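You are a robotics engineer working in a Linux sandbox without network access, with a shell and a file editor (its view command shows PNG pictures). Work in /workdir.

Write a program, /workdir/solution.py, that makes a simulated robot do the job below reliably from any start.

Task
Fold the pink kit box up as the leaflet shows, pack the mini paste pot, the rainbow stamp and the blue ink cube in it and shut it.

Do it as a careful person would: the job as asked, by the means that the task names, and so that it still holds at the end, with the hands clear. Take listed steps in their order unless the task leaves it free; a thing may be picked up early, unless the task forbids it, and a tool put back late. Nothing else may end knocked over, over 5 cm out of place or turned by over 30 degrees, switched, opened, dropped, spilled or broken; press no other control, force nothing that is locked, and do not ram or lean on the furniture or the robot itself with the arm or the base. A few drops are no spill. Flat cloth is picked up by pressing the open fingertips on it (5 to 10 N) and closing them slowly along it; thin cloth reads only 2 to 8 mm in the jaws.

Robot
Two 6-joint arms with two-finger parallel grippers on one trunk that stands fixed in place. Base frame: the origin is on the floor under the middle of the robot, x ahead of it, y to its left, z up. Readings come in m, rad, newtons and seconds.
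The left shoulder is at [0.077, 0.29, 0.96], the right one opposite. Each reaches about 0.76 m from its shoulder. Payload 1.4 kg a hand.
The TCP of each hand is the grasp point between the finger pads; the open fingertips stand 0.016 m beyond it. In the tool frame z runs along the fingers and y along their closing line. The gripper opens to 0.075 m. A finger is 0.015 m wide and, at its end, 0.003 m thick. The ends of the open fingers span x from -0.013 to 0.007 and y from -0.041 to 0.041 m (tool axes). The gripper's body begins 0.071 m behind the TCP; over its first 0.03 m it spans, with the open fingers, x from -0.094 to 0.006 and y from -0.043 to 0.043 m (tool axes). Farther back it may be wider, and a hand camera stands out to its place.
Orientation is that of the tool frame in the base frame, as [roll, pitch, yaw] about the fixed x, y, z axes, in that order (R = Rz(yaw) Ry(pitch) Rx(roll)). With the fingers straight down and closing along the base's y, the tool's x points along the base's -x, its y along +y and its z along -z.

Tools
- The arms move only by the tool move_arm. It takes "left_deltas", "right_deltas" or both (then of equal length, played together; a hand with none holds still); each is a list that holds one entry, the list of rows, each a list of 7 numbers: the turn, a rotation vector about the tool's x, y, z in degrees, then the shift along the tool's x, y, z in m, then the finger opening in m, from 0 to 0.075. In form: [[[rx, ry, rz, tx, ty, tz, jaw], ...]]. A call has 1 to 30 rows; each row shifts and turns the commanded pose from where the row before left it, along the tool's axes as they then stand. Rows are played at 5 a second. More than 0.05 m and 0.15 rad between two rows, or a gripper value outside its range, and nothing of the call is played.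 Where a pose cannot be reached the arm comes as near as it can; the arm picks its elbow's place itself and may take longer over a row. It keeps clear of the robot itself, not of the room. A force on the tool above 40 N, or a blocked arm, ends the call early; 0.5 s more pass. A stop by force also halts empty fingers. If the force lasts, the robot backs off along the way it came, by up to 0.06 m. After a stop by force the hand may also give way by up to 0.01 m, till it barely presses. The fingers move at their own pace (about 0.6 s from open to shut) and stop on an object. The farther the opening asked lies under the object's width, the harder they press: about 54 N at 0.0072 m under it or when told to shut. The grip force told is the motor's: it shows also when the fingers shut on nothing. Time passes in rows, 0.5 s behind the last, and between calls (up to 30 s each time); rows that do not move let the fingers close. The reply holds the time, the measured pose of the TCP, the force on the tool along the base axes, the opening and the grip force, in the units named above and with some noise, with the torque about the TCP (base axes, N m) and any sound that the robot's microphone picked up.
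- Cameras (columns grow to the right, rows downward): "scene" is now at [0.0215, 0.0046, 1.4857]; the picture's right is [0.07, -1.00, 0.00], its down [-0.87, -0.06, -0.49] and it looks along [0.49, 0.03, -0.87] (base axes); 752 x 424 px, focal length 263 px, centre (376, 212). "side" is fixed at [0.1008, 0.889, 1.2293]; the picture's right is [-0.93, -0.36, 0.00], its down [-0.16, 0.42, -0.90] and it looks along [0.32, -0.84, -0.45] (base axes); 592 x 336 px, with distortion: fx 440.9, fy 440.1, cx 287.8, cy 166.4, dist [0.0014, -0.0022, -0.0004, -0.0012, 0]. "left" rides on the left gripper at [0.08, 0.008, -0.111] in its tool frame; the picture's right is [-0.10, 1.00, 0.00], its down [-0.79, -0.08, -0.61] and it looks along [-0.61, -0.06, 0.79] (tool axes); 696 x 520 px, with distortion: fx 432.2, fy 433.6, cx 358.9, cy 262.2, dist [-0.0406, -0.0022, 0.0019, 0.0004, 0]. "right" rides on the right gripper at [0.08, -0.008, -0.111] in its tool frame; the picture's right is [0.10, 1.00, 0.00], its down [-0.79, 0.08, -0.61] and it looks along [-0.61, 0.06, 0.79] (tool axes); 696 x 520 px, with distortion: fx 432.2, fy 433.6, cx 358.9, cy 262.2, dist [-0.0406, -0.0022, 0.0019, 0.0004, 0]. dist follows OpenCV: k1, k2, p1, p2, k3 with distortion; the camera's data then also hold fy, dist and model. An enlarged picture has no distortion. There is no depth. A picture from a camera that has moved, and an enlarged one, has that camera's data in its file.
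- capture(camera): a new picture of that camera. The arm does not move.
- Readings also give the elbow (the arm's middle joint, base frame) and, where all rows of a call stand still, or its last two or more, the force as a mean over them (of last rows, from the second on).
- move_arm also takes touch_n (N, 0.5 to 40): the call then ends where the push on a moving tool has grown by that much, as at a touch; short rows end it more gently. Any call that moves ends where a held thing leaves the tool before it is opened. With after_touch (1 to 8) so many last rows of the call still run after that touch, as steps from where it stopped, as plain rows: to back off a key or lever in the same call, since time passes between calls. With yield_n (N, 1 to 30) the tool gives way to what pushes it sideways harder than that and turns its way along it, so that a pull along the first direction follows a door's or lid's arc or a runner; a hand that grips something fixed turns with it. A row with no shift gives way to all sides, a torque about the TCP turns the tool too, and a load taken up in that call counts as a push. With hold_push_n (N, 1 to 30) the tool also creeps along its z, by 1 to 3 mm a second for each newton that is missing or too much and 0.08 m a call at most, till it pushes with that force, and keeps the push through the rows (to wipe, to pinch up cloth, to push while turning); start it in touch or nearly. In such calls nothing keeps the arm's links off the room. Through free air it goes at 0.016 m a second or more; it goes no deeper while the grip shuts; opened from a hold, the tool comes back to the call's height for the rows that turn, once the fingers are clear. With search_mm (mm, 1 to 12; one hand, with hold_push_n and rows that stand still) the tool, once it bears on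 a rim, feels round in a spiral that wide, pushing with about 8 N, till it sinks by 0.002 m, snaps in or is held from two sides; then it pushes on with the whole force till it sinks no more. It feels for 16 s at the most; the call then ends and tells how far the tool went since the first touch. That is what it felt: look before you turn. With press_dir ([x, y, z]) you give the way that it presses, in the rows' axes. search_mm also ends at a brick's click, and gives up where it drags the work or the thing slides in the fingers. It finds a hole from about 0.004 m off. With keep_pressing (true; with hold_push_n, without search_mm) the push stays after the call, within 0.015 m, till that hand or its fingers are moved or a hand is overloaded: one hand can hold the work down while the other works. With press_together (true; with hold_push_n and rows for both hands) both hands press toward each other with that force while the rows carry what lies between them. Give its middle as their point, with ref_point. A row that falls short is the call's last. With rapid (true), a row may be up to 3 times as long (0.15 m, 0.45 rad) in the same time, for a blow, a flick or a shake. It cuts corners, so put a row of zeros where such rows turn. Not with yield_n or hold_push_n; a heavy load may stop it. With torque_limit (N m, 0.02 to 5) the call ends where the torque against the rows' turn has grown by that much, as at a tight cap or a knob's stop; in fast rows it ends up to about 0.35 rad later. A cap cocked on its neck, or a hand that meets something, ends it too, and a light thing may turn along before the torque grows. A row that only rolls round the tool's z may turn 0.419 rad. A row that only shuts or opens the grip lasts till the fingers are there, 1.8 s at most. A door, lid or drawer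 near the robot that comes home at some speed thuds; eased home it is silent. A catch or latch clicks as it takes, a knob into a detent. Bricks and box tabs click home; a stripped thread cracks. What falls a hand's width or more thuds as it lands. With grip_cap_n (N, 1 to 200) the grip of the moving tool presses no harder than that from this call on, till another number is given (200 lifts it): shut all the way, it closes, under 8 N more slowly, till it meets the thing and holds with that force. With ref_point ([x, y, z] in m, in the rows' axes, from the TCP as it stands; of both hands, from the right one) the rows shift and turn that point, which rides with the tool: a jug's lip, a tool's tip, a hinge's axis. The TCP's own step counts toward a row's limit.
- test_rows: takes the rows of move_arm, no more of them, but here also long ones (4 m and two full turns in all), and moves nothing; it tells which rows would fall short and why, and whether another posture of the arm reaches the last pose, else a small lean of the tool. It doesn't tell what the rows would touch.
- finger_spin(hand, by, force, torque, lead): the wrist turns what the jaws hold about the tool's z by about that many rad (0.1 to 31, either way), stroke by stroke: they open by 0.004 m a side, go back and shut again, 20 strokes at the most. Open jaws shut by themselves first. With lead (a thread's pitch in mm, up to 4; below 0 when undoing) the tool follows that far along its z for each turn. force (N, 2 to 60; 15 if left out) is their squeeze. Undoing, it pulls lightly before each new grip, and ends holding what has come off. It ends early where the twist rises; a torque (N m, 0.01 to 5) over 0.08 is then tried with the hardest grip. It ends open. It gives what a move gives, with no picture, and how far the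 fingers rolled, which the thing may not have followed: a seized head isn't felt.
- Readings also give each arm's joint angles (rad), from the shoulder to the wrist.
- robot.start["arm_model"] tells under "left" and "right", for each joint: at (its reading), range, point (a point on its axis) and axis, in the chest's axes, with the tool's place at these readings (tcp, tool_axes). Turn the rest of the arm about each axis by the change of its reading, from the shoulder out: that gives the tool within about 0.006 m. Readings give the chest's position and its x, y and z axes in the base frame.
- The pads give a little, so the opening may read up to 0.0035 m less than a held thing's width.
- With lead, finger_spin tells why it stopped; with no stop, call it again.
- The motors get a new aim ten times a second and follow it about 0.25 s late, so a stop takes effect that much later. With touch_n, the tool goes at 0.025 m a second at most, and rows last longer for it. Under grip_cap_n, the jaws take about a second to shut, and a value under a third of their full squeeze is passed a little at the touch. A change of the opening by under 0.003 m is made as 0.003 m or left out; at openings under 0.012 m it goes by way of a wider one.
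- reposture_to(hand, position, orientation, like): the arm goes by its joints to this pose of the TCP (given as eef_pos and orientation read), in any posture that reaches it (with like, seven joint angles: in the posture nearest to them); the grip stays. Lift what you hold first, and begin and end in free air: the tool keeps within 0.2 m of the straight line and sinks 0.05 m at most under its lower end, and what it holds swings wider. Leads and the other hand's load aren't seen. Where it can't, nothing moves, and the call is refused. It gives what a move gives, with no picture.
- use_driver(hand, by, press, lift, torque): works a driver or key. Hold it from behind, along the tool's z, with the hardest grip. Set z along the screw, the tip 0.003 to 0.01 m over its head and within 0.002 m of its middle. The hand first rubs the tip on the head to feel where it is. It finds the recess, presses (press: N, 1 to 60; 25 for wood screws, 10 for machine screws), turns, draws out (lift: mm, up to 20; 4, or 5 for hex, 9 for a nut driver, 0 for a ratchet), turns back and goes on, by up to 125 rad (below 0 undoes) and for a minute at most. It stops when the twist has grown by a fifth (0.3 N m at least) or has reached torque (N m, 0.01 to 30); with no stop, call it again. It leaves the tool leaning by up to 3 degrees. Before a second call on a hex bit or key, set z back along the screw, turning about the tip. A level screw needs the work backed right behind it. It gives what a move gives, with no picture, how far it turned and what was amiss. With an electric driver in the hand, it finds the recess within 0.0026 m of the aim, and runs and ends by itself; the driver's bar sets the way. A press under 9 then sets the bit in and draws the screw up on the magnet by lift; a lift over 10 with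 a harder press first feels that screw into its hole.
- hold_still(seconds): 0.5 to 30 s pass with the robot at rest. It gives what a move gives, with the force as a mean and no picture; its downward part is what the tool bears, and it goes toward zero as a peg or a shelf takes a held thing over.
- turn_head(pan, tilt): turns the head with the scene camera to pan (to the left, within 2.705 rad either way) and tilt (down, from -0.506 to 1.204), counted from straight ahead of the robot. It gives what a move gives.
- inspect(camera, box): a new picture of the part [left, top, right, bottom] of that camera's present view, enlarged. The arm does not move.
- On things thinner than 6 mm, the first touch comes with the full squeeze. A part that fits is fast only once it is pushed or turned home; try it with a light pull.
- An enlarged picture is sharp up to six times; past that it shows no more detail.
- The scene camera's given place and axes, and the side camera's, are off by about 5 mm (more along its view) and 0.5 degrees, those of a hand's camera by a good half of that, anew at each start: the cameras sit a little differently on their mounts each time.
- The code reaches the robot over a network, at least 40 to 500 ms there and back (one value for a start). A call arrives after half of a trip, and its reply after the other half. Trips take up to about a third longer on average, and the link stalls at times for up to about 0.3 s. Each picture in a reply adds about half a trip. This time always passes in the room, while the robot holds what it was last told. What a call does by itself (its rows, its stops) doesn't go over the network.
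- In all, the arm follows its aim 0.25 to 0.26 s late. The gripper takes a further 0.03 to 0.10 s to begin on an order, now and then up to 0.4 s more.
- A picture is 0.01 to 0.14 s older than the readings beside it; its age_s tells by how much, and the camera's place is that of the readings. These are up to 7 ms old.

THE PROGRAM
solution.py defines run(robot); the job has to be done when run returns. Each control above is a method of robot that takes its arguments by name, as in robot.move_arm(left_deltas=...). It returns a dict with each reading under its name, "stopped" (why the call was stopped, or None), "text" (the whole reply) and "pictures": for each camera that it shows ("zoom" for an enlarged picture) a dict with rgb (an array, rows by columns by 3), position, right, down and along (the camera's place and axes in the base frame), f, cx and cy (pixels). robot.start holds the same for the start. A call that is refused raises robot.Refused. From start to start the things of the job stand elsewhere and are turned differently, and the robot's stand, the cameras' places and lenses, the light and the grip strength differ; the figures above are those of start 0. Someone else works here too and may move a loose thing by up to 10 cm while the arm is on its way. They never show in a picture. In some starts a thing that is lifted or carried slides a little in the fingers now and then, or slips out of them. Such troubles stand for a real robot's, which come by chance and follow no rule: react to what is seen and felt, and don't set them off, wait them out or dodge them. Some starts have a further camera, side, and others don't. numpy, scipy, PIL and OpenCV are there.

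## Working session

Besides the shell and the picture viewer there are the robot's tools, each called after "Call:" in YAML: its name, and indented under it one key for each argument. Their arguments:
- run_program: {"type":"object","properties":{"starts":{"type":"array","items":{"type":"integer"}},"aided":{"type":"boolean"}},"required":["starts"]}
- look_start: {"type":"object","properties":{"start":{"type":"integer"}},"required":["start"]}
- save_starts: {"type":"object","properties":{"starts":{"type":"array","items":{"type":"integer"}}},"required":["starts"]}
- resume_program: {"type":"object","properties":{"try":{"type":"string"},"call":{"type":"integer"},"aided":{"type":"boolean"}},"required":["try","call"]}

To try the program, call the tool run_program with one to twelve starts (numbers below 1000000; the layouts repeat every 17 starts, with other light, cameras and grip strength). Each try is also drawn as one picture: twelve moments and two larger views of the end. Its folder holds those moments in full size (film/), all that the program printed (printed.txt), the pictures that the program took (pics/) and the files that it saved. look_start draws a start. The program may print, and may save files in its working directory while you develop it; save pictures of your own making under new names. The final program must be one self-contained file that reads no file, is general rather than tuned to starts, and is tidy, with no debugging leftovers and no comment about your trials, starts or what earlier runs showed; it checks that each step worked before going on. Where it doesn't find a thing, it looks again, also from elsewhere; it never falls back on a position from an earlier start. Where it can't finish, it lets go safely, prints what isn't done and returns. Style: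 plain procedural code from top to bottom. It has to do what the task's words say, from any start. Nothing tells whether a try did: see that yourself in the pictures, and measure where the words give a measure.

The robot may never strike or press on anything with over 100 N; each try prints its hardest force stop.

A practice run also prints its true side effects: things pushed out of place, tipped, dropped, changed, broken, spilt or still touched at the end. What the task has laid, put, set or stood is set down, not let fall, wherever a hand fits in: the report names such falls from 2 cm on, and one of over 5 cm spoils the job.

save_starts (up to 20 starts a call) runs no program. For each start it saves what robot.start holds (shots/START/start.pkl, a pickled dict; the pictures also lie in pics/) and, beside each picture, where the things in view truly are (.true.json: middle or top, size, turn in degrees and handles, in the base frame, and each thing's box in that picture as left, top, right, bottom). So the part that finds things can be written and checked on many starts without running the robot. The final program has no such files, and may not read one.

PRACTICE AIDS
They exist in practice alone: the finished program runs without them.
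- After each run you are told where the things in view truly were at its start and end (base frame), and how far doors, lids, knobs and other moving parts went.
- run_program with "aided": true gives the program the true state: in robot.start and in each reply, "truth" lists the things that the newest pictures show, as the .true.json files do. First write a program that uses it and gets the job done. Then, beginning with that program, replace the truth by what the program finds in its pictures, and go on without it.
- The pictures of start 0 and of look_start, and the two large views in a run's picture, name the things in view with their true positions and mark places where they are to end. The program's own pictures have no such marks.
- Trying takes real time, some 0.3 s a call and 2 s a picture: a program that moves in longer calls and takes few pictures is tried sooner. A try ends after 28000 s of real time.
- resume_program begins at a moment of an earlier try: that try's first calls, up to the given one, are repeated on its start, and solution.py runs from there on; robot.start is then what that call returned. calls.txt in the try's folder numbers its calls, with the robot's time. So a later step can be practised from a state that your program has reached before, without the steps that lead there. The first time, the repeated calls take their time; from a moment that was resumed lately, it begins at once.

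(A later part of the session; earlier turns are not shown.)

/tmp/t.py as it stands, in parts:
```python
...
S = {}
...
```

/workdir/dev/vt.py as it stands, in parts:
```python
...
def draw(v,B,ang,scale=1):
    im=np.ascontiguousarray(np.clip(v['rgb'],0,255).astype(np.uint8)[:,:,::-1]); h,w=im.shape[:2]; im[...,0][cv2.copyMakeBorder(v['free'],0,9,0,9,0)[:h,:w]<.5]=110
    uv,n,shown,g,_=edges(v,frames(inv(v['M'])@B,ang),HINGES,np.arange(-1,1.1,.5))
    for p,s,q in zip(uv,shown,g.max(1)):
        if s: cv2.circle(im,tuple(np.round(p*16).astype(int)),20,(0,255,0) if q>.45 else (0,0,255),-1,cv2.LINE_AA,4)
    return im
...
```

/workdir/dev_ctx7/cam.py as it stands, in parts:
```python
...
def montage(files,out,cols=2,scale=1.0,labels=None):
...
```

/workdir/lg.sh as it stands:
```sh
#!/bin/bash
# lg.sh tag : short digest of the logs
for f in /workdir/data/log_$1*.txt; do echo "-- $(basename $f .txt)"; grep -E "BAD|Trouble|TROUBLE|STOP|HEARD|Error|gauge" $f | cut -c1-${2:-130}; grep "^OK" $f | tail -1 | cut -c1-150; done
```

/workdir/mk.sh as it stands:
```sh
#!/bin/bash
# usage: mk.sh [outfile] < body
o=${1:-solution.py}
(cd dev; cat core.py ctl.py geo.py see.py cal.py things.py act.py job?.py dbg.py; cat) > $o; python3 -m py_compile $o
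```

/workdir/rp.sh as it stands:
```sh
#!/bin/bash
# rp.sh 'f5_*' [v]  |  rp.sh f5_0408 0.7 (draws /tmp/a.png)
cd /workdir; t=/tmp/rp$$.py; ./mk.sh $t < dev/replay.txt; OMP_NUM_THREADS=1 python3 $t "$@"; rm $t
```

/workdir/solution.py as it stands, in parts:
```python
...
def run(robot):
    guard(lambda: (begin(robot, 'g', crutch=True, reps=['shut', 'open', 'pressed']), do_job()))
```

Call:
run_program:
  starts: [17,18,19,23,25,27,29,32]
  aided: true

```text
start 17: the program ran to its end; ended at 1151 s after 625 calls; force stops 0; side effects: none; picture: runs/058_start17/film.png
truly, at the start (base frame, m): pink kit box middle [0.322, 0.087, 0.739], turned 34.0 degrees; mini paste pot middle [0.407, -0.169, 0.749], turned -32.0 degrees; pink kit box inside top [0.321, 0.088, 0.74], turned 34.0 degrees; rainbow stamp middle [0.496, -0.224, 0.749], turned 139.0 degrees; blue ink cube middle [0.641, 0.037, 0.748], turned -88.0 degrees; pink kit box back wall middle [0.261, 0.18, 0.739], turned to -0.0 degrees (shut 90.0, open 0.0); black project board middle [0.367, 0.105, 0.734], turned -44.0 degrees; pink kit box right side middle [0.411, 0.146, 0.739], turned to -0.0 degrees (shut 90.0, open 0.0); pink kit box right back ear middle [0.35, 0.238, 0.739], turned to 0.0 degrees (shut 90.0, open 0.0); pink kit box left front ear middle [0.294, -0.065, 0.739], turned to -0.0 degrees (shut 90.0, open 0.0); pink kit box left side middle [0.232, 0.028, 0.739], turned to -0.0 degrees (shut 90.0, open 0.0); pink kit box left back ear middle [0.172, 0.12, 0.739], turned to 0.0 degrees (shut 90.0, open 0.0); pink kit box inner wall middle [0.414, -0.052, 0.739], turned to 0.0 degrees (shut 90.0, open 0.0); pink kit box front wall middle [0.383, -0.005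, 0.739], turned to -0.0 degrees (shut 90.0, open 0.0); pink kit box lid middle [0.201, 0.269, 0.739], turned to 0.0 degrees (shut 90.0, open 0.0); pink kit box wall top middle [0.399, -0.029, 0.739], turned to 0.0 degrees (shut 90.0, open 0.0)
truly, at the end (base frame, m): pink kit box middle [0.381, 0.031, 0.739], turned 5.0 degrees; mini paste pot middle [0.348, -0.003, 0.754], turned -77.0 degrees; pink kit box inside top [0.381, 0.032, 0.74], turned 5.0 degrees; rainbow stamp middle [0.345, 0.062, 0.751], turned -174.0 degrees; blue ink cube middle [0.414, 0.005, 0.75], turned -82.0 degrees; shut purple tin middle [0.085, 0.552, 0.74], turned -33.0 degrees; shut green tin middle [0.164, 0.624, 0.74], turned -40.0 degrees; pink kit box wall top middle [0.389, -0.052, 0.791], turned to 87.5 degrees (shut 90.0, open 0.0); pink kit box left front ear middle [0.337, -0.056, 0.765], turned to 89.6 degrees (shut 90.0, open 0.0); pink kit box front wall middle [0.389, -0.054, 0.765], turned to 89.5 degrees (shut 90.0, open 0.0); pink kit box inner wall middle [0.389, -0.049, 0.766], turned to 91.7 degrees (shut 90.0, open 0.0); pink kit box lid flap middle [0.388, -0.045, 0.763], turned to 86.0 degrees (shut 90.0, open 0.0); shut orange tin middle [0.082, 0.636, 0.74], turned -65.0 degrees; pink kit box right front ear middle [0.441, -0.046, 0.765], turned to 89.6 degrees (shut 90.0, open 0.0); pink kit box left side middle [0.3, 0.023, 0.765], turned to 89.9 degrees (shut 90.0, open 0.0); pink kit box left lid wing middle [0.305, 0.026, 0.767], turned to 92.5 degrees (shut 90.0, open 0.0)
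truly, parts that move: pink kit box back wall turns from 90 (shut) to 0 (open) degrees: -0 at the start, -3.8 to 90.5 on the way, 88.2 at the end; pink kit box right side turns from 90 (shut) to 0 (open) degrees: -0 at the start, -0 to 145.1 on the way, 89.5 at the end; pink kit box right back ear turns from 90 (shut) to 0 (open) degrees: 0 at the start, -9.5 to 172 on the way, 97.9 at the end; pink kit box left front ear turns from 90 (shut) to 0 (open) degrees: -0 at the start, -6.7 to 157 on the way, 89.6 at the end; pink kit box left side turns from 90 (shut) to 0 (open) degrees: -0 at the start, -0 to 143.9 on the way, 89.9 at the end; pink kit box left back ear turns from 90 (shut) to 0 (open) degrees: 0 at the start, -7.1 to 152.6 on the way, 89.5 at the end; pink kit box inner wall turns from 90 (shut) to 0 (open) degrees: 0 at the start, 0 to 103.3 on the way, 91.7 at the end; pink kit box front wall turns from 90 (shut) to 0 (open) degrees: -0 at the start, -0 to 90.7 on the way, 89.5 at the end

start 18: the program did not end by itself; ended at 148 s after 55 calls; force stops 0; side effects: none; picture: runs/058_start18/film.png
truly, at the start (base frame, m): pink kit box middle [0.367, 0.16, 0.739], turned -1.0 degrees; mini paste pot middle [0.436, -0.162, 0.752], turned 92.0 degrees; pink kit box inside top [0.367, 0.161, 0.74], turned -1.0 degrees; rainbow stamp middle [0.365, -0.167, 0.749], turned -100.0 degrees; blue ink cube middle [0.226, -0.164, 0.748], turned -133.0 degrees; pink kit box left side middle [0.26, 0.161, 0.739], turned to -0.0 degrees (shut 90.0, open 0.0); pink kit box front wall middle [0.366, 0.049, 0.739], turned to -0.0 degrees (shut 90.0, open 0.0); pink kit box left front ear middle [0.259, 0.049, 0.739], turned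 to -0.0 degrees (shut 90.0, open 0.0); black project board middle [0.373, 0.171, 0.734], turned -91.0 degrees; pink kit box wall top middle [0.366, 0.021, 0.739], turned to -0.0 degrees (shut 90.0, open 0.0); pink kit box inner wall middle [0.366, -0.007, 0.739], turned to -0.0 degrees (shut 90.0, open 0.0); pink kit box left back ear middle [0.262, 0.271, 0.739], turned to 0.0 degrees (shut 90.0, open 0.0); pink kit box back wall middle [0.369, 0.27, 0.739], turned to -0.0 degrees (shut 90.0, open 0.0); pink kit box right side middle [0.475, 0.158, 0.739], turned to -0.0 degrees (shut 90.0, open 0.0); pink kit box right front ear middle [0.473, 0.047, 0.739], turned to -0.0 degrees (shut 90.0, open 0.0); red ribbon reel middle [0.5, -0.37, 0.739], turned -90.0 degrees
truly, at the end (base frame, m): pink kit box middle [0.367, 0.16, 0.739], turned -1.0 degrees; mini paste pot middle [0.436, -0.162, 0.752], turned 92.0 degrees; pink kit box inside top [0.367, 0.161, 0.74], turned -1.0 degrees; rainbow stamp middle [0.365, -0.167, 0.749], turned -100.0 degrees; blue ink cube middle [0.226, -0.164, 0.748], turned -133.0 degrees; pink kit box left lid wing middle [0.272, 0.382, 0.739], turned to 0.0 degrees (shut 90.0, open 0.0); pink kit box lid flap middle [0.371, 0.48, 0.739], turned to 0.0 degrees (shut 90.0, open 0.0); pink kit box lid middle [0.37, 0.377, 0.739], turned to 0.0 degrees (shut 90.0, open 0.0); pink kit box left back ear middle [0.262, 0.271, 0.739], turned to 0.0 degrees (shut 90.0, open 0.0); pink kit box back wall middle [0.369, 0.27, 0.739], turned to -0.0 degrees (shut 90.0, open 0.0); pink kit box right lid wing middle [0.468, 0.38, 0.739], turned to 0.0 degrees (shut 90.0, open 0.0); red ribbon reel middle [0.5, -0.37, 0.739], turned -90.0 degrees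; pink kit box left side middle [0.26, 0.161, 0.739], turned to -0.0 degrees (shut 90.0, open 0.0); pink kit box right back ear middle [0.475, 0.268, 0.739], turned to 0.0 degrees (shut 90.0, open 0.0); pink kit box inner wall middle [0.366, -0.007, 0.739], turned to -0.0 degrees (shut 90.0, open 0.0); black project board middle [0.373, 0.171, 0.734], turned -91.0 degrees
truly, parts that move: pink kit box left side turns from 90 (shut) to 0 (open) degrees: -0 at the start, -0 to -0 on the way, -0 at the end; pink kit box front wall turns from 90 (shut) to 0 (open) degrees: -0 at the start, -0 to -0 on the way, -0 at the end; pink kit box left front ear turns from 90 (shut) to 0 (open) degrees: -0 at the start, -0 to -0 on the way, -0 at the end; pink kit box wall top turns from 90 (shut) to 0 (open) degrees: -0 at the start, -0 to -0 on the way, -0 at the end; pink kit box inner wall turns from 90 (shut) to 0 (open) degrees: -0 at the start, -0 to -0 on the way, -0 at the end; pink kit box left back ear turns from 90 (shut) to 0 (open) degrees: 0 at the start, 0 to 0 on the way, 0 at the end; pink kit box back wall turns from 90 (shut) to 0 (open) degrees: -0 at the start, -0 to -0 on the way, -0 at the end; pink kit box right side turns from 90 (shut) to 0 (open) degrees: -0 at the start, -0 to -0 on the way, -0 at the end

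start 19: the program ran to its end; ended at 966 s after 512 calls; force stops 0; side effects: kit box front is still touched; kit box inner is still touched; picture: runs/058_start19/film.png
truly, at the start (base frame, m): pink kit box middle [0.35, 0.104, 0.739], turned 47.0 degrees; mini paste pot middle [0.586, 0.061, 0.752], turned -40.0 degrees; pink kit box inside top [0.349, 0.105, 0.74], turned 47.0 degrees; rainbow stamp middle [0.41, -0.118, 0.749], turned 60.0 degrees; blue ink cube middle [0.599, -0.055, 0.748], turned 25.0 degrees; pink kit box back wall middle [0.268, 0.179, 0.739], turned to -0.0 degrees (shut 90.0, open 0.0); black project board middle [0.345, 0.115, 0.734], turned -43.0 degrees; pink kit box left back ear middle [0.196, 0.1, 0.739], turned to 0.0 degrees (shut 90.0, open 0.0); pink kit box right back ear middle [0.341, 0.257, 0.739], turned to 0.0 degrees (shut 90.0, open 0.0); pink kit box left side middle [0.277, 0.025, 0.739], turned to -0.0 degrees (shut 90.0, open 0.0); pink kit box right side middle [0.422, 0.183, 0.739], turned to -0.0 degrees (shut 90.0, open 0.0); pink kit box left front ear middle [0.359, -0.05, 0.739], turned to -0.0 degrees (shut 90.0, open 0.0); pink kit box lid middle [0.19, 0.251, 0.739], turned to 0.0 degrees (shut 90.0, open 0.0); pink kit box front wall middle [0.431, 0.029, 0.739], turned to -0.0 degrees (shut 90.0, open 0.0); pink kit box left lid wing middle [0.12, 0.182, 0.739], turned to 0.0 degrees (shut 90.0, open 0.0); pink kit box right lid wing middle [0.253, 0.326, 0.739], turned to 0.0 degrees (shut 90.0, open 0.0)
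truly, at the end (base frame, m): pink kit box middle [0.406, 0.007, 0.739], turned 23.0 degrees; mini paste pot middle [0.586, 0.061, 0.752], turned -40.0 degrees; pink kit box inside top [0.405, 0.008, 0.74], turned 23.0 degrees; rainbow stamp middle [0.503, -0.213, 0.749], turned 107.0 degrees; blue ink cube middle [0.599, -0.055, 0.748], turned 25.0 degrees; pink kit box inner wall middle [0.437, -0.066, 0.766], turned to 94.6 degrees (shut 90.0, open 0.0); pink kit box front wall middle [0.439, -0.071, 0.765], turned to 90.0 degrees (shut 90.0, open 0.0); pink kit box wall top middle [0.438, -0.068, 0.791], turned to 85.9 degrees (shut 90.0, open 0.0); pink kit box left front ear middle [0.39, -0.089, 0.765], turned to 89.6 degrees (shut 90.0, open 0.0); pink kit box right front ear middle [0.486, -0.048, 0.765], turned to 89.6 degrees (shut 90.0, open 0.0); pink kit box left side middle [0.331, -0.025, 0.765], turned to 89.1 degrees (shut 90.0, open 0.0); pink kit box right side middle [0.48, 0.039, 0.765], turned to 89.5 degrees (shut 90.0, open 0.0); pink kit box left back ear middle [0.323, 0.063, 0.765], turned to 86.9 degrees (shut 90.0, open 0.0); pink kit box right back ear middle [0.42, 0.113, 0.765], turned to 69.9 degrees (shut 90.0, open 0.0); pink kit box back wall middle [0.362, 0.109, 0.74], turned to 2.4 degrees (shut 90.0, open 0.0); black project board middle [0.345, 0.115, 0.734], turned -43.0 degrees
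truly, parts that move: pink kit box back wall turns from 90 (shut) to 0 (open) degrees: -0 at the start, -0.3 to 20.3 on the way, 2.4 at the end; pink kit box left back ear turns from 90 (shut) to 0 (open) degrees: 0 at the start, -6.9 to 153.1 on the way, 86.9 at the end; pink kit box right back ear turns from 90 (shut) to 0 (open) degrees: 0 at the start, -7.6 to 158.5 on the way, 69.9 at the end; pink kit box left side turns from 90 (shut) to 0 (open) degrees: -0 at the start, -0 to 143.7 on the way, 89.1 at the end; pink kit box right side turns from 90 (shut) to 0 (open) degrees: -0 at the start, -0 to 144.2 on the way, 89.5 at the end; pink kit box left front ear turns from 90 (shut) to 0 (open) degrees: -0 at the start, -6.4 to 161.3 on the way, 89.6 at the end; pink kit box lid turns from 90 (shut) to 0 (open) degrees: 0 at the start, -2.1 to 0 on the way, -2.1 at the end; pink kit box front wall turns from 90 (shut) to 0 (open) degrees: -0 at the start, -0 to 90.8 on the way, 90 at the end

start 23: the program did not end by itself; ended at 153 s after 55 calls; force stops 0; side effects: none; picture: runs/058_start23/film.png
truly, at the start (base frame, m): pink kit box middle [0.474, 0.143, 0.739], turned 0.0 degrees; mini paste pot middle [0.476, -0.184, 0.752], turned -13.0 degrees; pink kit box inside top [0.474, 0.144, 0.74], turned 0.0 degrees; rainbow stamp middle [0.497, -0.093, 0.749], turned 71.0 degrees; blue ink cube middle [0.606, -0.19, 0.748], turned 113.0 degrees; pink kit box left front ear middle [0.366, 0.033, 0.739], turned to -0.0 degrees (shut 90.0, open 0.0); pink kit box left side middle [0.366, 0.144, 0.739], turned to -0.0 degrees (shut 90.0, open 0.0); pink kit box inner wall middle [0.472, -0.024, 0.739], turned to -0.0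 degrees (shut 90.0, open 0.0); pink kit box wall top middle [0.472, 0.004, 0.739], turned to -0.0 degrees (shut 90.0, open 0.0); pink kit box left back ear middle [0.368, 0.254, 0.739], turned to 0.0 degrees (shut 90.0, open 0.0); pink kit box front wall middle [0.473, 0.032, 0.739], turned to -0.0 degrees (shut 90.0, open 0.0); black project board middle [0.479, 0.154, 0.734], turned -90.0 degrees; red ribbon reel middle [0.6, -0.37, 0.739], turned -90.0 degrees; pink kit box back wall middle [0.474, 0.254, 0.739], turned to -0.0 degrees (shut 90.0, open 0.0); pink kit box right front ear middle [0.579, 0.031, 0.739], turned to -0.0 degrees (shut 90.0, open 0.0); pink kit box left lid wing middle [0.377, 0.365, 0.739], turned to 0.0 degrees (shut 90.0, open 0.0)
truly, at the end (base frame, m): pink kit box middle [0.474, 0.143, 0.739], turned 0.0 degrees; mini paste pot middle [0.476, -0.184, 0.752], turned -13.0 degrees; pink kit box inside top [0.474, 0.144, 0.74], turned 0.0 degrees; rainbow stamp middle [0.497, -0.093, 0.749], turned 71.0 degrees; blue ink cube middle [0.606, -0.19, 0.748], turned 113.0 degrees; pink kit box left lid wing middle [0.377, 0.365, 0.739], turned to 0.0 degrees (shut 90.0, open 0.0); pink kit box left back ear middle [0.368, 0.254, 0.739], turned to 0.0 degrees (shut 90.0, open 0.0); pink kit box lid flap middle [0.476, 0.464, 0.739], turned to 0.0 degrees (shut 90.0, open 0.0); pink kit box lid middle [0.475, 0.361, 0.739], turned to 0.0 degrees (shut 90.0, open 0.0); pink kit box back wall middle [0.474, 0.254, 0.739], turned to -0.0 degrees (shut 90.0, open 0.0); pink kit box left side middle [0.366, 0.144, 0.739], turned to -0.0 degrees (shut 90.0, open 0.0); pink kit box inner wall middle [0.472, -0.024, 0.739], turned to -0.0 degrees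 (shut 90.0, open 0.0); red ribbon reel middle [0.6, -0.37, 0.739], turned -90.0 degrees; pink kit box left front ear middle [0.366, 0.033, 0.739], turned to -0.0 degrees (shut 90.0, open 0.0); pink kit box right lid wing middle [0.573, 0.364, 0.739], turned to 0.0 degrees (shut 90.0, open 0.0); pink kit box wall top middle [0.472, 0.004, 0.739], turned to -0.0 degrees (shut 90.0, open 0.0)
truly, parts that move: pink kit box left front ear turns from 90 (shut) to 0 (open) degrees: -0 at the start, -0 to -0 on the way, -0 at the end; pink kit box left side turns from 90 (shut) to 0 (open) degrees: -0 at the start, -0 to -0 on the way, -0 at the end; pink kit box inner wall turns from 90 (shut) to 0 (open) degrees: -0 at the start, -0 to -0 on the way, -0 at the end; pink kit box wall top turns from 90 (shut) to 0 (open) degrees: -0 at the start, -0 to -0 on the way, -0 at the end; pink kit box left back ear turns from 90 (shut) to 0 (open) degrees: 0 at the start, 0 to 0 on the way, 0 at the end; pink kit box front wall turns from 90 (shut) to 0 (open) degrees: -0 at the start, -0 to -0 on the way, -0 at the end; pink kit box back wall turns from 90 (shut) to 0 (open) degrees: -0 at the start, -0 to -0 on the way, -0 at the end; pink kit box right front ear turns from 90 (shut) to 0 (open) degrees: -0 at the start, -0 to -0 on the way, -0 at the end

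start 25: the program ran to its end; ended at 1269 s after 636 calls; force stops 0; side effects: none; picture: runs/058_start25/film.png
truly, at the start (base frame, m): pink kit box middle [0.353, 0.126, 0.739], turned 2.0 degrees; mini paste pot middle [0.311, -0.266, 0.752], turned -171.0 degrees; pink kit box inside top [0.353, 0.127, 0.74], turned 2.0 degrees; rainbow stamp middle [0.412, -0.153, 0.749], turned 85.0 degrees; blue ink cube middle [0.52, -0.101, 0.748], turned -49.0 degrees; pink kit box left front ear middle [0.25, 0.011, 0.739], turned to -0.0 degrees (shut 90.0, open 0.0); pink kit box left side middle [0.246, 0.122, 0.739], turned to -0.0 degrees (shut 90.0, open 0.0); pink kit box inner wall middle [0.358, -0.041, 0.739], turned to 0.0 degrees (shut 90.0, open 0.0); pink kit box front wall middle [0.357, 0.015, 0.739], turned to -0.0 degrees (shut 90.0, open 0.0); pink kit box wall top middle [0.357, -0.013, 0.739], turned to -0.0 degrees (shut 90.0, open 0.0); black project board middle [0.38, 0.102, 0.734], turned -89.0 degrees; pink kit box left back ear middle [0.243, 0.232, 0.739], turned to 0.0 degrees (shut 90.0, open 0.0); pink kit box back wall middle [0.35, 0.236, 0.739], turned to -0.0 degrees (shut 90.0, open 0.0); pink kit box right front ear middle [0.463, 0.017, 0.739], turned to -0.0 degrees (shut 90.0, open 0.0); pink kit box right side middle [0.46, 0.129, 0.739], turned to -0.0 degrees (shut 90.0, open 0.0); red ribbon reel middle [0.5, -0.37, 0.739], turned -90.0 degrees
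truly, at the end (base frame, m): pink kit box middle [0.382, 0.028, 0.739], turned 5.0 degrees; mini paste pot middle [0.341, 0.059, 0.754], turned 104.0 degrees; pink kit box inside top [0.381, 0.029, 0.74], turned 5.0 degrees; rainbow stamp middle [0.348, -0.006, 0.751], turned 5.0 degrees; blue ink cube middle [0.415, 0.002, 0.75], turned -173.0 degrees; pink kit box wall top middle [0.389, -0.054, 0.791], turned to 86.2 degrees (shut 90.0, open 0.0); pink kit box left front ear middle [0.338, -0.059, 0.765], turned to 89.6 degrees (shut 90.0, open 0.0); pink kit box front wall middle [0.39, -0.057, 0.765], turned to 89.5 degrees (shut 90.0, open 0.0); pink kit box inner wall middle [0.389, -0.052, 0.766], turned to 92.9 degrees (shut 90.0, open 0.0); pink kit box lid flap middle [0.389, -0.048, 0.763], turned to 85.7 degrees (shut 90.0, open 0.0); red ribbon reel middle [0.5, -0.37, 0.739], turned -90.0 degrees; pink kit box right front ear middle [0.441, -0.049, 0.765], turned to 89.6 degrees (shut 90.0, open 0.0); pink kit box left side middle [0.301, 0.02, 0.765], turned to 89.6 degrees (shut 90.0, open 0.0); pink kit box left lid wing middle [0.305, 0.023, 0.767], turned to 93.0 degrees (shut 90.0, open 0.0); pink kit box lid middle [0.381, 0.033, 0.788], turned to 94.2 degrees (shut 90.0, open 0.0); white ribbon reel middle [0.552, -0.432, 0.739], turned -90.0 degrees
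truly, parts that move: pink kit box left front ear turns from 90 (shut) to 0 (open) degrees: -0 at the start, -6.4 to 157.5 on the way, 89.6 at the end; pink kit box left side turns from 90 (shut) to 0 (open) degrees: -0 at the start, -3.6 to 143.2 on the way, 89.6 at the end; pink kit box inner wall turns from 90 (shut) to 0 (open) degrees: 0 at the start, 0 to 107.4 on the way, 92.9 at the end; pink kit box front wall turns from 90 (shut) to 0 (open) degrees: -0 at the start, -0 to 90.7 on the way, 89.5 at the end; pink kit box wall top turns from 90 (shut) to 0 (open) degrees: -0 at the start, -0 to 99.3 on the way, 86.2 at the end; pink kit box left back ear turns from 90 (shut) to 0 (open) degrees: 0 at the start, -6.4 to 149.7 on the way, 90 at the end; pink kit box back wall turns from 90 (shut) to 0 (open) degrees: -0 at the start, -17 to 90.5 on the way, 90.5 at the end; pink kit box right front ear turns from 90 (shut) to 0 (open) degrees: -0 at the start, -7 to 149.7 on the way, 89.6 at the end

start 27: the program ran to its end; ended at 1185 s after 638 calls; force stops 0; side effects: none; picture: runs/058_start27/film.png
truly, at the start (base frame, m): pink kit box middle [0.334, 0.187, 0.739], turned 41.0 degrees; mini paste pot middle [0.543, 0.072, 0.752], turned 113.0 degrees; pink kit box inside top [0.333, 0.188, 0.74], turned 41.0 degrees; rainbow stamp middle [0.428, -0.127, 0.748], turned -180.0 degrees; blue ink cube middle [0.587, -0.085, 0.748], turned 172.0 degrees; pink kit box right side middle [0.415, 0.257, 0.739], turned to -0.0 degrees (shut 90.0, open 0.0); pink kit box right back ear middle [0.343, 0.34, 0.739], turned to 0.0 degrees (shut 90.0, open 0.0); pink kit box back wall middle [0.261, 0.271, 0.739], turned to -0.0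 degrees (shut 90.0, open 0.0); black project board middle [0.388, 0.151, 0.734], turned -45.0 degrees; pink kit box left front ear middle [0.326, 0.033, 0.739], turned to -0.0 degrees (shut 90.0, open 0.0); pink kit box right front ear middle [0.487, 0.173, 0.739], turned to -0.0 degrees (shut 90.0, open 0.0); pink kit box front wall middle [0.406, 0.104, 0.739], turned to -0.0 degrees (shut 90.0, open 0.0); pink kit box left side middle [0.253, 0.117, 0.739], turned to -0.0 degrees (shut 90.0, open 0.0); pink kit box wall top middle [0.425, 0.082, 0.739], turned to 0.0 degrees (shut 90.0, open 0.0); pink kit box left back ear middle [0.181, 0.201, 0.739], turned to 0.0 degrees (shut 90.0, open 0.0); pink kit box inner wall middle [0.443, 0.061, 0.739], turned to 0.0 degrees (shut 90.0, open 0.0)
truly, at the end (base frame, m): pink kit box middle [0.385, 0.026, 0.739], turned 5.0 degrees; mini paste pot middle [0.352, -0.004, 0.754], turned 71.0 degrees; pink kit box inside top [0.385, 0.027, 0.74], turned 5.0 degrees; rainbow stamp middle [0.346, 0.059, 0.751], turned -175.0 degrees; blue ink cube middle [0.416, 0.005, 0.75], turned -83.0 degrees; pink kit box wall top middle [0.392, -0.057, 0.791], turned to 87.3 degrees (shut 90.0, open 0.0); pink kit box left front ear middle [0.34, -0.061, 0.765], turned to 89.6 degrees (shut 90.0, open 0.0); pink kit box front wall middle [0.392, -0.059, 0.765], turned to 89.5 degrees (shut 90.0, open 0.0); pink kit box inner wall middle [0.392, -0.054, 0.766], turned to 91.9 degrees (shut 90.0, open 0.0); pink kit box lid flap middle [0.391, -0.051, 0.763], turned to 86.4 degrees (shut 90.0, open 0.0); shut purple tin middle [0.085, 0.622, 0.74], turned -33.0 degrees; pink kit box right front ear middle [0.444, -0.052, 0.765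], turned to 89.6 degrees (shut 90.0, open 0.0); shut green tin middle [0.164, 0.694, 0.74], turned -40.0 degrees; pink kit box left side middle [0.304, 0.019, 0.765], turned to 89.5 degrees (shut 90.0, open 0.0); pink kit box left lid wing middle [0.308, 0.021, 0.767], turned to 92.2 degrees (shut 90.0, open 0.0); pink kit box lid middle [0.385, 0.03, 0.788], turned to 93.6 degrees (shut 90.0, open 0.0)
truly, parts that move: pink kit box right side turns from 90 (shut) to 0 (open) degrees: -0 at the start, -0 to 144.5 on the way, 89.5 at the end; pink kit box right back ear turns from 90 (shut) to 0 (open) degrees: 0 at the start, -8.1 to 172 on the way, 97.4 at the end; pink kit box back wall turns from 90 (shut) to 0 (open) degrees: -0 at the start, -11 to 90.5 on the way, 90.5 at the end; pink kit box left front ear turns from 90 (shut) to 0 (open) degrees: -0 at the start, -6.4 to 158.2 on the way, 89.6 at the end; pink kit box right front ear turns from 90 (shut) to 0 (open) degrees: -0 at the start, -7.2 to 145.5 on the way, 89.6 at the end; pink kit box front wall turns from 90 (shut) to 0 (open) degrees: -0 at the start, -0 to 90.6 on the way, 89.5 at the end; pink kit box left side turns from 90 (shut) to 0 (open) degrees: -0 at the start, -0 to 143.4 on the way, 89.5 at the end; pink kit box wall top turns from 90 (shut) to 0 (open) degrees: 0 at the start, 0 to 97 on the way, 87.3 at the end

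start 29: the program ran to its end; ended at 1172 s after 654 calls; force stops 0; side effects: none; picture: runs/058_start29/film.png
truly, at the start (base frame, m): pink kit box middle [0.413, 0.103, 0.739], turned 1.0 degrees; mini paste pot middle [0.65, -0.176, 0.748], turned -10.0 degrees; pink kit box inside top [0.413, 0.104, 0.74], turned 1.0 degrees; rainbow stamp middle [0.574, -0.135, 0.749], turned 14.0 degrees; blue ink cube middle [0.323, -0.214, 0.748], turned -120.0 degrees; pink kit box left side middle [0.306, 0.1, 0.739], turned to -0.0 degrees (shut 90.0, open 0.0); pink kit box left front ear middle [0.309, -0.011, 0.739], turned to -0.0 degrees (shut 90.0, open 0.0); pink kit box front wall middle [0.415, -0.008, 0.739], turned to -0.0 degrees (shut 90.0, open 0.0); pink kit box left back ear middle [0.303, 0.21, 0.739], turned to 0.0 degrees (shut 90.0, open 0.0); pink kit box inner wall middle [0.417, -0.064, 0.739], turned to 0.0 degrees (shut 90.0, open 0.0); pink kit box wall top middle [0.416, -0.036, 0.739], turned to -0.0 degrees (shut 90.0, open 0.0); black project board middle [0.471, 0.091, 0.734], turned -89.0 degrees; pink kit box back wall middle [0.41, 0.214, 0.739], turned to -0.0 degrees (shut 90.0, open 0.0); pink kit box right side middle [0.52, 0.106, 0.739], turned to -0.0 degrees (shut 90.0, open 0.0); pink kit box right front ear middle [0.522, -0.006, 0.739], turned to -0.0 degrees (shut 90.0, open 0.0); pink kit box left lid wing middle [0.309, 0.322, 0.739], turned to 0.0 degrees (shut 90.0, open 0.0)
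truly, at the end (base frame, m): pink kit box middle [0.382, 0.03, 0.739], turned 5.0 degrees; mini paste pot middle [0.414, 0.069, 0.754], turned 5.0 degrees; pink kit box inside top [0.382, 0.031, 0.74], turned 5.0 degrees; rainbow stamp middle [0.349, -0.003, 0.751], turned 5.0 degrees; blue ink cube middle [0.415, 0.002, 0.75], turned -85.0 degrees; pink kit box wall top middle [0.389, -0.053, 0.791], turned to 85.2 degrees (shut 90.0, open 0.0); pink kit box left front ear middle [0.338, -0.057, 0.765], turned to 89.6 degrees (shut 90.0, open 0.0); pink kit box front wall middle [0.39, -0.055, 0.765], turned to 89.5 degrees (shut 90.0, open 0.0); pink kit box inner wall middle [0.389, -0.05, 0.766], turned to 94.0 degrees (shut 90.0, open 0.0); pink kit box lid flap middle [0.389, -0.046, 0.763], turned to 85.9 degrees (shut 90.0, open 0.0); pink kit box right front ear middle [0.441, -0.048, 0.765], turned to 89.6 degrees (shut 90.0, open 0.0); pink kit box left side middle [0.302, 0.023, 0.765], turned to 89.9 degrees (shut 90.0, open 0.0); pink kit box left lid wing middle [0.306, 0.025, 0.767], turned to 94.3 degrees (shut 90.0, open 0.0); pink kit box lid middle [0.382, 0.035, 0.788], turned to 94.1 degrees (shut 90.0, open 0.0); pink kit box left back ear middle [0.322, 0.107, 0.765], turned to 90.2 degrees (shut 90.0, open 0.0); pink kit box back wall middle [0.375, 0.115, 0.765], turned to 88.1 degrees (shut 90.0, open 0.0)
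truly, parts that move: pink kit box left side turns from 90 (shut) to 0 (open) degrees: -0 at the start, -0 to 143.5 on the way, 89.9 at the end; pink kit box left front ear turns from 90 (shut) to 0 (open) degrees: -0 at the start, -6.4 to 159.3 on the way, 89.6 at the end; pink kit box front wall turns from 90 (shut) to 0 (open) degrees: -0 at the start, -0 to 90.7 on the way, 89.5 at the end; pink kit box left back ear turns from 90 (shut) to 0 (open) degrees: 0 at the start, -6.7 to 172 on the way, 90.2 at the end; pink kit box inner wall turns from 90 (shut) to 0 (open) degrees: 0 at the start, 0 to 107.9 on the way, 94 at the end; pink kit box wall top turns from 90 (shut) to 0 (open) degrees: -0 at the start, -0 to 91.3 on the way, 85.2 at the end; pink kit box back wall turns from 90 (shut) to 0 (open) degrees: -0 at the start, -0.1 to 90.5 on the way, 88.1 at the end; pink kit box right side turns from 90 (shut) to 0 (open) degrees: -0 at the start, -0 to 144.2 on the way, 89.5 at the end

start 32: the program ran to its end; ended at 1316 s after 616 calls; force stops 0; side effects: none; picture: runs/058_start32/film.png
truly, at the start (base frame, m): pink kit box middle [0.423, 0.161, 0.739], turned -2.0 degrees; mini paste pot middle [0.526, -0.204, 0.752], turned -79.0 degrees; pink kit box inside top [0.423, 0.162, 0.74], turned -2.0 degrees; rainbow stamp middle [0.582, -0.141, 0.747], turned 49.0 degrees; blue ink cube middle [0.287, -0.193, 0.748], turned -24.0 degrees; pink kit box left side middle [0.316, 0.166, 0.739], turned to -0.0 degrees (shut 90.0, open 0.0); pink kit box left front ear middle [0.311, 0.054, 0.739], turned to -0.0 degrees (shut 90.0, open 0.0); pink kit box front wall middle [0.418, 0.05, 0.739], turned to -0.0 degrees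 (shut 90.0, open 0.0); black project board middle [0.428, 0.172, 0.734], turned -92.0 degrees; pink kit box left back ear middle [0.321, 0.275, 0.739], turned to 0.0 degrees (shut 90.0, open 0.0); pink kit box wall top middle [0.417, 0.022, 0.739], turned to -0.0 degrees (shut 90.0, open 0.0); pink kit box inner wall middle [0.415, -0.006, 0.739], turned to -0.0 degrees (shut 90.0, open 0.0); pink kit box back wall middle [0.427, 0.272, 0.739], turned to -0.0 degrees (shut 90.0, open 0.0); pink kit box right side middle [0.53, 0.156, 0.739], turned to -0.0 degrees (shut 90.0, open 0.0); pink kit box right front ear middle [0.525, 0.045, 0.739], turned to -0.0 degrees (shut 90.0, open 0.0); pink kit box left lid wing middle [0.334, 0.386, 0.739], turned to 0.0 degrees (shut 90.0, open 0.0)
truly, at the end (base frame, m): pink kit box middle [0.376, 0.03, 0.739], turned 5.0 degrees; mini paste pot middle [0.345, -0.001, 0.754], turned -162.0 degrees; pink kit box inside top [0.376, 0.031, 0.74], turned 5.0 degrees; rainbow stamp middle [0.408, 0.003, 0.751], turned 95.0 degrees; blue ink cube middle [0.339, 0.062, 0.75], turned 20.0 degrees; pink kit box wall top middle [0.383, -0.053, 0.791], turned to 86.5 degrees (shut 90.0, open 0.0); pink kit box left front ear middle [0.331, -0.057, 0.765], turned to 89.6 degrees (shut 90.0, open 0.0); pink kit box front wall middle [0.383, -0.055, 0.765], turned to 89.5 degrees (shut 90.0, open 0.0); pink kit box inner wall middle [0.383, -0.05, 0.766], turned to 92.7 degrees (shut 90.0, open 0.0); pink kit box lid flap middle [0.383, -0.047, 0.763], turned to 86.0 degrees (shut 90.0, open 0.0); pink kit box right front ear middle [0.435, -0.048, 0.765], turned to 89.6 degrees (shut 90.0, open 0.0); red ribbon reel middle [0.55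, -0.37, 0.739], turned -90.0 degrees; pink kit box left side middle [0.295, 0.023, 0.765], turned to 89.7 degrees (shut 90.0, open 0.0); pink kit box left lid wing middle [0.3, 0.025, 0.767], turned to 92.7 degrees (shut 90.0, open 0.0); pink kit box lid middle [0.376, 0.035, 0.788], turned to 94.0 degrees (shut 90.0, open 0.0); black project board middle [0.428, 0.172, 0.734], turned -92.0 degrees
truly, parts that move: pink kit box left side turns from 90 (shut) to 0 (open) degrees: -0 at the start, -0 to 144 on the way, 89.7 at the end; pink kit box left front ear turns from 90 (shut) to 0 (open) degrees: -0 at the start, -6.9 to 157.8 on the way, 89.6 at the end; pink kit box front wall turns from 90 (shut) to 0 (open) degrees: -0 at the start, -0 to 90.6 on the way, 89.5 at the end; pink kit box left back ear turns from 90 (shut) to 0 (open) degrees: 0 at the start, -7.3 to 172 on the way, 100.5 at the end; pink kit box wall top turns from 90 (shut) to 0 (open) degrees: -0 at the start, -0 to 100.6 on the way, 86.5 at the end; pink kit box inner wall turns from 90 (shut) to 0 (open) degrees: -0 at the start, -0 to 105.3 on the way, 92.7 at the end; pink kit box back wall turns from 90 (shut) to 0 (open) degrees: -0 at the start, -13.6 to 90.7 on the way, 90.6 at the end; pink kit box right side turns from 90 (shut) to 0 (open) degrees: -0 at the start, -0 to 144 on the way, 89.5 at the end
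```

```bash
cd /workdir; ./lg.sh g
```

```text
-- log_g0
gauge [-0.9  0.2 -1.7] board [-1.9  1.7  0. ] 0.53 [ 0.1  0.  -0.1  1.5  0.1 -0.7] [ 0.3  0.3  0.  -0.6  1.8  1.1]
HEARD 369 heard: click, click
LOOK 484 lr  B 2/0.3>1/0.2 rlw 95>100(93) BAD
LOOK 512 lr  B 2/0.1>1/0.0 rlw 101>100(93) BAD
LOOK 585 l H B 1/0.3>2/0.4 llw 96>97(92) rlw 104>104(93) BAD
LOOK 597 r  B 2/0.5>2/0.2 llw 97>104(92) rlw 93>98(93) BAD
LOOK 625 lr  B 3/0.5>2/0.1 flap 88>104(86) lbe 80>81(90) llw 88>85(92) cube 5? BAD
OK shut the lid 625 fw=90 wt=90 iw=90 bw=88 l=92 flap=86 ls=90 lfe=90 lbe=90 llw=92 rs=90 rfe=90 rbe=96 rlw=98 1230s
-- log_g1
-- log_g10
LOOK 29   B 0/0.0>0/0.0 pot 1000? stamp 433 BAD
gauge [-0.8 -0.1  0.9] board [-2.4  1.8  0. ] -0.53 [-0.1  0.   0.1 -0.5 -2.2  6.1] [-0.4  0.3  0.1 -6.5 -0.4 -2.8]
HEARD 387 heard: click, click
LOOK 432 l H B 4/1.5>3/0.7 cube 10 BAD
LOOK 452 lr H B 5/6.0>6/6.0 [-1, 1, -5][-6, 0, 0] bw 22>41(28) flap 0>-4(-9) lbe 88>91(88) BAD
LOOK 455 l H B 4/1.1>5/0.4 [-1, 0, -5][0, 0, 0] bw 28>25(20) lbe 91>91(88) BAD
LOOK 477 l H B 4/1.1>5/0.3 [-1, 1, -5][0, 0, 0] BAD
LOOK 482 l H B 1/0.7>5/1.6 [0, 1, -5][2, 0, 0] BAD
LOOK 569 r  B 1/0.0>2/0.2 bw 23>28(21) flap 65>65(62) rbe 104>103(98) BAD
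Trouble: the lid lies 24 mm from where it was expected
LOOK 608 r  B 3/0.2>1/0.1 llw 93>101(92) cube 8? BAD
LOOK 612 r  B 1/0.1>1/0.0 llw 92>105(92) cube 8? BAD
LOOK 638 lr  B 1/0.1>1/0.0 flap 88>100(86) llw 92>116(92) cube 7? BAD
OK shut the lid 638 fw=90 wt=90 iw=90 bw=88 l=91 flap=86 ls=90 lfe=90 lbe=83 llw=92 rs=90 rfe=90 rbe=99 rlw=91 1251s
-- log_g12
gauge [-2.5 -0.3 -0.1] board [-1.8 -5.4  0. ] 0.31 [-0.4 -0.   0.4  1.7 -1.1  0.6] [-0.1  0.8 -0.2 -0.1 -0.4 -0. ]
LOOK 379 lr  B 2/0.2>1/0.0 lfe 90>101(84) rfe 90>96(87) BAD
LOOK 383 l  B 1/0.1>1/0.0 iw 111>113(130) BAD
LOOK 392 r H B 0/0.2>0/0.1 ls 90>93(90) rs 89>90(86) rfe 95>96(87) BAD
HEARD 420 heard: click, click
LOOK 485 l H B 6/0.7>11/0.8 [0, -7, -9][0, 1, 0] lbe 96>95(99) stamp 5? BAD
LOOK 489 l H B 1/1.4>9/1.5 [0, -2, -9][1, 1, 0] cube 14 BAD
LOOK 506 lr H B 7/0.9>6/0.9 [-1, 1, -6][0, 1, 0] flap -7>-5(-10) rbe 90>92(88) BAD
LOOK 509 l H B 6/0.8>12/0.9 [-1, -8, -10][-1, 1, 0] lbe 97>96(99) rbe 92>91(88) BAD
LOOK 514 l H B 1/0.4>4/0.6 [1, -2, -4][0, 0, 0] BAD
Trouble: the mini paste pot is not to be seen
LOOK 543 r  B 2/0.1>1/0.0 flap 63>64(61) pot 10 BAD
LOOK 546 r  B 1/0.1>1/0.1 pot 10 BAD
LOOK 654 lr  B 2/0.1>1/0.1 flap 88>65(86) lbe 92>86(90) llw 100>100(94) BAD
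OK shut the lid 654 fw=90 wt=90 iw=90 bw=87 l=92 flap=86 ls=90 lfe=90 lbe=86 llw=100 rs=90 rfe=90 rbe=87 rlw=96 1301s
-- log_g15
gauge [ 0.7  0.3 -0.1] board [-1.  -6.9  0. ] -0.2 [-0.4 -0.1  0.4  1.7 -1.3  0. ] [ 0.3  0.2  0.5 -2.5 -0.6  4.3]
LOOK 132 l  B 1/0.0>0/0.0 stamp 8 BAD
HEARD 348 heard: click, click
LOOK 380 l H B 1/0.1>1/0.1 rlw 22>12(23) stamp 25 BAD
LOOK 393 lr H B 1/0.4>1/0.4 stamp 23 BAD
LOOK 411 lr H B 1/0.4>1/0.4 stamp 25 BAD
LOOK 414 l H B 2/0.4>7/0.6 [1, 0, -7][1, 0, 0] BAD
LOOK 419 l H B 2/2.2>3/0.6 rlw 1>1(23) BAD
LOOK 455 lr H B 3/0.0>3/0.3 bw 22>31(24) stamp 22 BAD
STOP 534 stopped in row 6 (right hand): the held thing left the tool; the commanded pose is now the measured one
STOP 535 stopped in row 1 (right hand): the held thing left the tool; the commanded pose is now the measured one
Trouble: the blue ink cube is not in the grip
LOOK 591 r  B 2/0.3>1/0.3 llw 92>101(93) BAD
LOOK 616 lr  B 1/0.1>0/0.0 llw 96>116(93) BAD
OK shut the lid 616 fw=90 wt=90 iw=90 bw=86 l=93 flap=88 ls=90 lfe=90 lbe=100 llw=93 rs=90 rfe=90 rbe=99 rlw=96 1384s
-- log_g2
gauge [-0.6  0.2 -0.9] board [-1.7  3.8  0. ] 0.43 [ 0.1  0.5  0.5  0.7  0.1 -2.4] [-0.2  0.3  0.4 -2.1 -0.6  0.1]
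LOOK 237 l  B 1/0.2>1/0.3 rs 80>80(76) stamp 13 BAD
LOOK 261 r  B 0/0.1>1/0.1 rs 80>79(76) stamp 11 BAD
LOOK 289 l  B 1/0.0>1/0.1 lfe 84>79(84) stamp 14 BAD
STOP 375 stopped in row 1 (right hand): the held thing left the tool; the commanded pose is now the measured one
HEARD 385 heard: click, click
LOOK 402 r  B 3/0.6>1/0.3 stamp 9 BAD
LOOK 437 lr H B 2/0.3>2/0.4 rbe 93>87(78) cube 9 BAD
LOOK 462 lr H B 3/0.1>3/0.5 rbe 93>87(76) cube 8 BAD
LOOK 487 lr H B 2/0.1>1/0.2 rbe 93>87(72) cube 8 BAD
LOOK 512 lr H B 1/0.1>1/0.2 rbe 93>86(70) cube 8 BAD
TROUBLE could not refold the right back ear ['<lambda>', 'do_job', 'ensure']
OK trouble 512 fw=90 wt=90 iw=90 ls=90 lfe=90 lbe=88 rs=90 rfe=90 rbe=70 rlw=3 1018s
-- log_g6
-- log_g8
gauge [-0.9 -1.4 -1.6] board [-2.7 -5.8 -0. ] 0.19 [-0.1  0.1  0.2  2.8 -2.7 -4.7] [-0.3  0.1  0.3  2.4 -0.1 -0.7]
Trouble: the left hand cannot reach so far
LOOK 283 l  B 0/0.0>3/0.4 fw -0>-12(0) rs 78>81(75) BAD
LOOK 369 r  B 0/0.0>1/0.0 rs 80>80(77) rfe 85>92(84) BAD
LOOK 416 r H B 1/0.0>1/0.0 lfe 84>84(88) lbe 91>91(87) rfe 86>95(84) BAD
HEARD 434 heard: click, click
LOOK 460 l H B 3/0.5>7/1.4 [0, -1, -7][1, 0, 0] stamp 6 BAD
LOOK 482 l H B 3/1.1>7/0.5 [0, -4, -6][0, 0, 0] BAD
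LOOK 511 l H B 2/0.9>4/0.4 [0, -1, -4][0, 0, 0] pot 6? BAD
LOOK 636 lr  B 3/0.3>0/0.2 l 92>91(94) flap 88>93(86) llw 93>101(93) BAD
OK shut the lid 636 fw=90 wt=90 iw=90 bw=88 l=91 flap=86 ls=90 lfe=90 lbe=84 llw=93 rs=90 rfe=90 rbe=84 rlw=94 1317s
```

```bash
cd /workdir
for s in 18 23; do tail -5 runs/058_start$s/printed.txt | cut -c1-200; tail -4 runs/058_start$s/calls.txt; done; tail -4 data/log_g1.txt data/log_g6.txt; ls data/g1_* data/g6_*; ls runs/058_start18
```

```text
52 139.1 s capture
53 146.8 s move_arm
54 148.1 s move_arm
55 148.3 s inspect
52 142.9 s capture
53 151.2 s move_arm
54 152.4 s move_arm
55 152.9 s inspect
data/g1_0030.pkl
data/g1_0055.pkl
data/g6_0030.pkl
data/g6_0055.pkl
calls.txt
film
film.png
pics
printed.txt
solution.pytail: option used in invalid context -- 4
```

```bash
cd /workdir && for l in 1 6; do cat data/log_g$l.txt | cut -c1-150 | tail -n 6; done; ls -la --time-style=full-iso data/g1_0055.pkl data/g6_0055.pkl data/g0_00[5-6]*.pkl data/g0_0625.pkl; cat runs/058_start18/printed.txt | head; nproc; free -m | head -2
```

```text
cal right 0.917
cal right 0.967
cal right 0.972
cal right 0.973
cal right 1.014
LOOK 55   B 0/0.0>0/0.0 pot 1000? 
cal right 0.679
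cal right 0.684
cal right 0.682
cal right 0.806
cal right 0.856
LOOK 55   B 0/0.0>0/0.0 stamp 1000? 
-rw-r--r-- 1 agent agent  513257 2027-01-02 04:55:37.458809845 +0000 data/g0_0054.pkl
-rw-r--r-- 1 agent agent 1480973 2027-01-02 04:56:22.218764469 +0000 data/g0_0057.pkl
-rw-r--r-- 1 agent agent 1035746 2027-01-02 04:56:32.041650148 +0000 data/g0_0063.pkl
-rw-r--r-- 1 agent agent 1488940 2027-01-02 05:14:23.788597578 +0000 data/g0_0625.pkl
-rw-r--r-- 1 agent agent  513344 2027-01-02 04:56:22.065649727 +0000 data/g1_0055.pkl
-rw-r--r-- 1 agent agent  457497 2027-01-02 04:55:48.011298842 +0000 data/g6_0055.pkl
2
               total        used        free      shared  buff/cache   available
Mem:            3984         357        3208          13         645        3627
```

```bash
cd /workdir && cat /sys/fs/cgroup/memory.events 2>/dev/null; cat /sys/fs/cgroup/memory.peak 2>/dev/null; dmesg 2>/dev/null | tail -3; cat > /tmp/mem.py <<'E'
import subprocess,resource,sys
subprocess.run(sys.argv[1:]); print('peak MB', resource.getrusage(resource.RUSAGE_CHILDREN).ru_maxrss//1024)
E
python3 /tmp/mem.py ./rp.sh g1_0055 0.5; python3 /tmp/mem.py ./rp.sh g0_0625 0.5;  ./mk.sh /tmp/t.py < dev/all.txt; python3 /tmp/mem.py python3 /tmp/t.py '[5]'
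```

```text
g1_0055  calibrate B 0/0.0>0/0.0 pot 1000? 
0 bad of 1 1.0 s each
peak MB 463
g0_0625 lr attempt B 3/0.5>2/0.1 flap 88>104(86) lbe 80>81(90) llw 88>85(92) cube 5? BAD
1 bad of 1 1.8 s each
peak MB 268
-- 5 ++++++++++++++++++14s 2652
peak MB 431
```

```bash
cd /workdir && sed -n '/OK roll the front/,$p' data/log_g2.txt | head -24 | cut -c1-130; grep -h "OK fold the left back" data/log_g*.txt | cut -c27-120; grep -h "  shut .*fw" data/log_g*.txt | cut -c1-130
cat >> dev/replay.txt <<'E'
    if len(sys.argv) > 3:
        cam.montage([draw(v, S['B'], S['ang']) for v in S['views']] + [draw(v, d['M']['B'], {**S['ang'], **d['ang']}) for v in S['views']], '/tmp/a.png', len(S['views']), float(sys.argv[2]))
E
./rp.sh g12_0485 0.8 t
```

```text
OK roll the front wall 398 fw=90 wt=90 iw=90 ls=90 lfe=90 lbe=87 rs=90 rfe=90 rbe=81 rlw=2 757s
== refold the right back ear
hold front wall right 0.12
LOOK 402 r  B 3/0.6>1/0.3 stamp 9 BAD
  held 412 0 0 0 g5.4 
sweep right back ear left 1.282 1.215
LOOK 417 l H B 2/0.2>2/0.2 
  end 425 28 -23 45 g0.0 
  borne 429 2 -27 23 g0.0 
LOOK 437 lr H B 2/0.3>2/0.4 rbe 93>87(78) cube 9 BAD
== refold the right back ear
sweep right back ear left 1.32 1.253
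LOOK 442 l H B 2/0.3>2/0.7 cube 4 
  end 450 25 -26 40 g0.0 
  borne 454 1 -25 18 g0.0 
LOOK 462 lr H B 3/0.1>3/0.5 rbe 93>87(76) cube 8 BAD
== refold the right back ear
sweep right back ear left 1.368 1.297
LOOK 467 l H B 3/0.4>3/0.5 cube 4 
  end 475 27 -24 42 g0.0 
  borne 479 1 -25 19 g0.0 
LOOK 487 lr H B 2/0.1>1/0.2 rbe 93>87(72) cube 8 BAD
== refold the right back ear
sweep right back ear left 1.452 1.379
293 ls=82 lfe=84 lbe=87 rs=83 rfe=84 rbe=83 584s
322 ls=82 lfe=84 lbe=89 rs=79 rfe=82 rbe=84 rlw=3 610s
270 ls=83 lfe=84 lbe=83 rs=79 rfe=88 rbe=88 rlw=2 539s
273 ls=83 lfe=84 lbe=84 rs=79 rfe=83 rbe=85 rlw=25 593s
310 ls=81 lfe=84 lbe=88 rs=80 rfe=82 rbe=84 rlw=2 608s
365 wt=15 iw=-15 ls=81 lfe=84 lbe=87 llw=13 rs=80 rfe=85 rbe=90 687s
  shut 363 -2 -1 2 g6.0 fw=90 wt=77 iw=103 ls=90 lfe=90 lbe=88 rs=89 rfe=90 rbe=82 B 3/1
  shut 382 -3 1 5 g12.6 fw=90 wt=87 iw=79 ls=89 lfe=92 lbe=88 rs=90 rfe=92 rbe=83 B 2/1
  shut 336 -2 -1 0 g6.0 fw=90 wt=72 iw=108 ls=90 lfe=90 lbe=85 rs=89 rfe=90 rbe=88 B 2/1
  shut 404 -5 -2 -4 g6.2 fw=90 wt=77 iw=104 ls=90 lfe=90 lbe=85 rs=89 rfe=90 rbe=87 B 2/1
  shut 340 -1 -1 2 g5.9 fw=90 wt=75 iw=105 ls=90 lfe=90 lbe=87 rs=89 rfe=90 rbe=84 B 1/0
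  shut 378 0 0 1 g5.8 fw=90 wt=72 iw=108 bw=3 ls=89 lfe=90 lbe=87 rs=89 rfe=90 rbe=81 B 2/1
  shut 428 -2 1 3 g5.6 fw=90 wt=73 iw=107 ls=89 lfe=90 lbe=87 rs=89 rfe=90 rbe=89 B 4/1
g12_0485 l twist B 6/0.7>11/0.8 [0, -7, -9][0, 1, 0] lbe 96>95(99) stamp 5? BAD
1 bad of 1 0.9 s each
```

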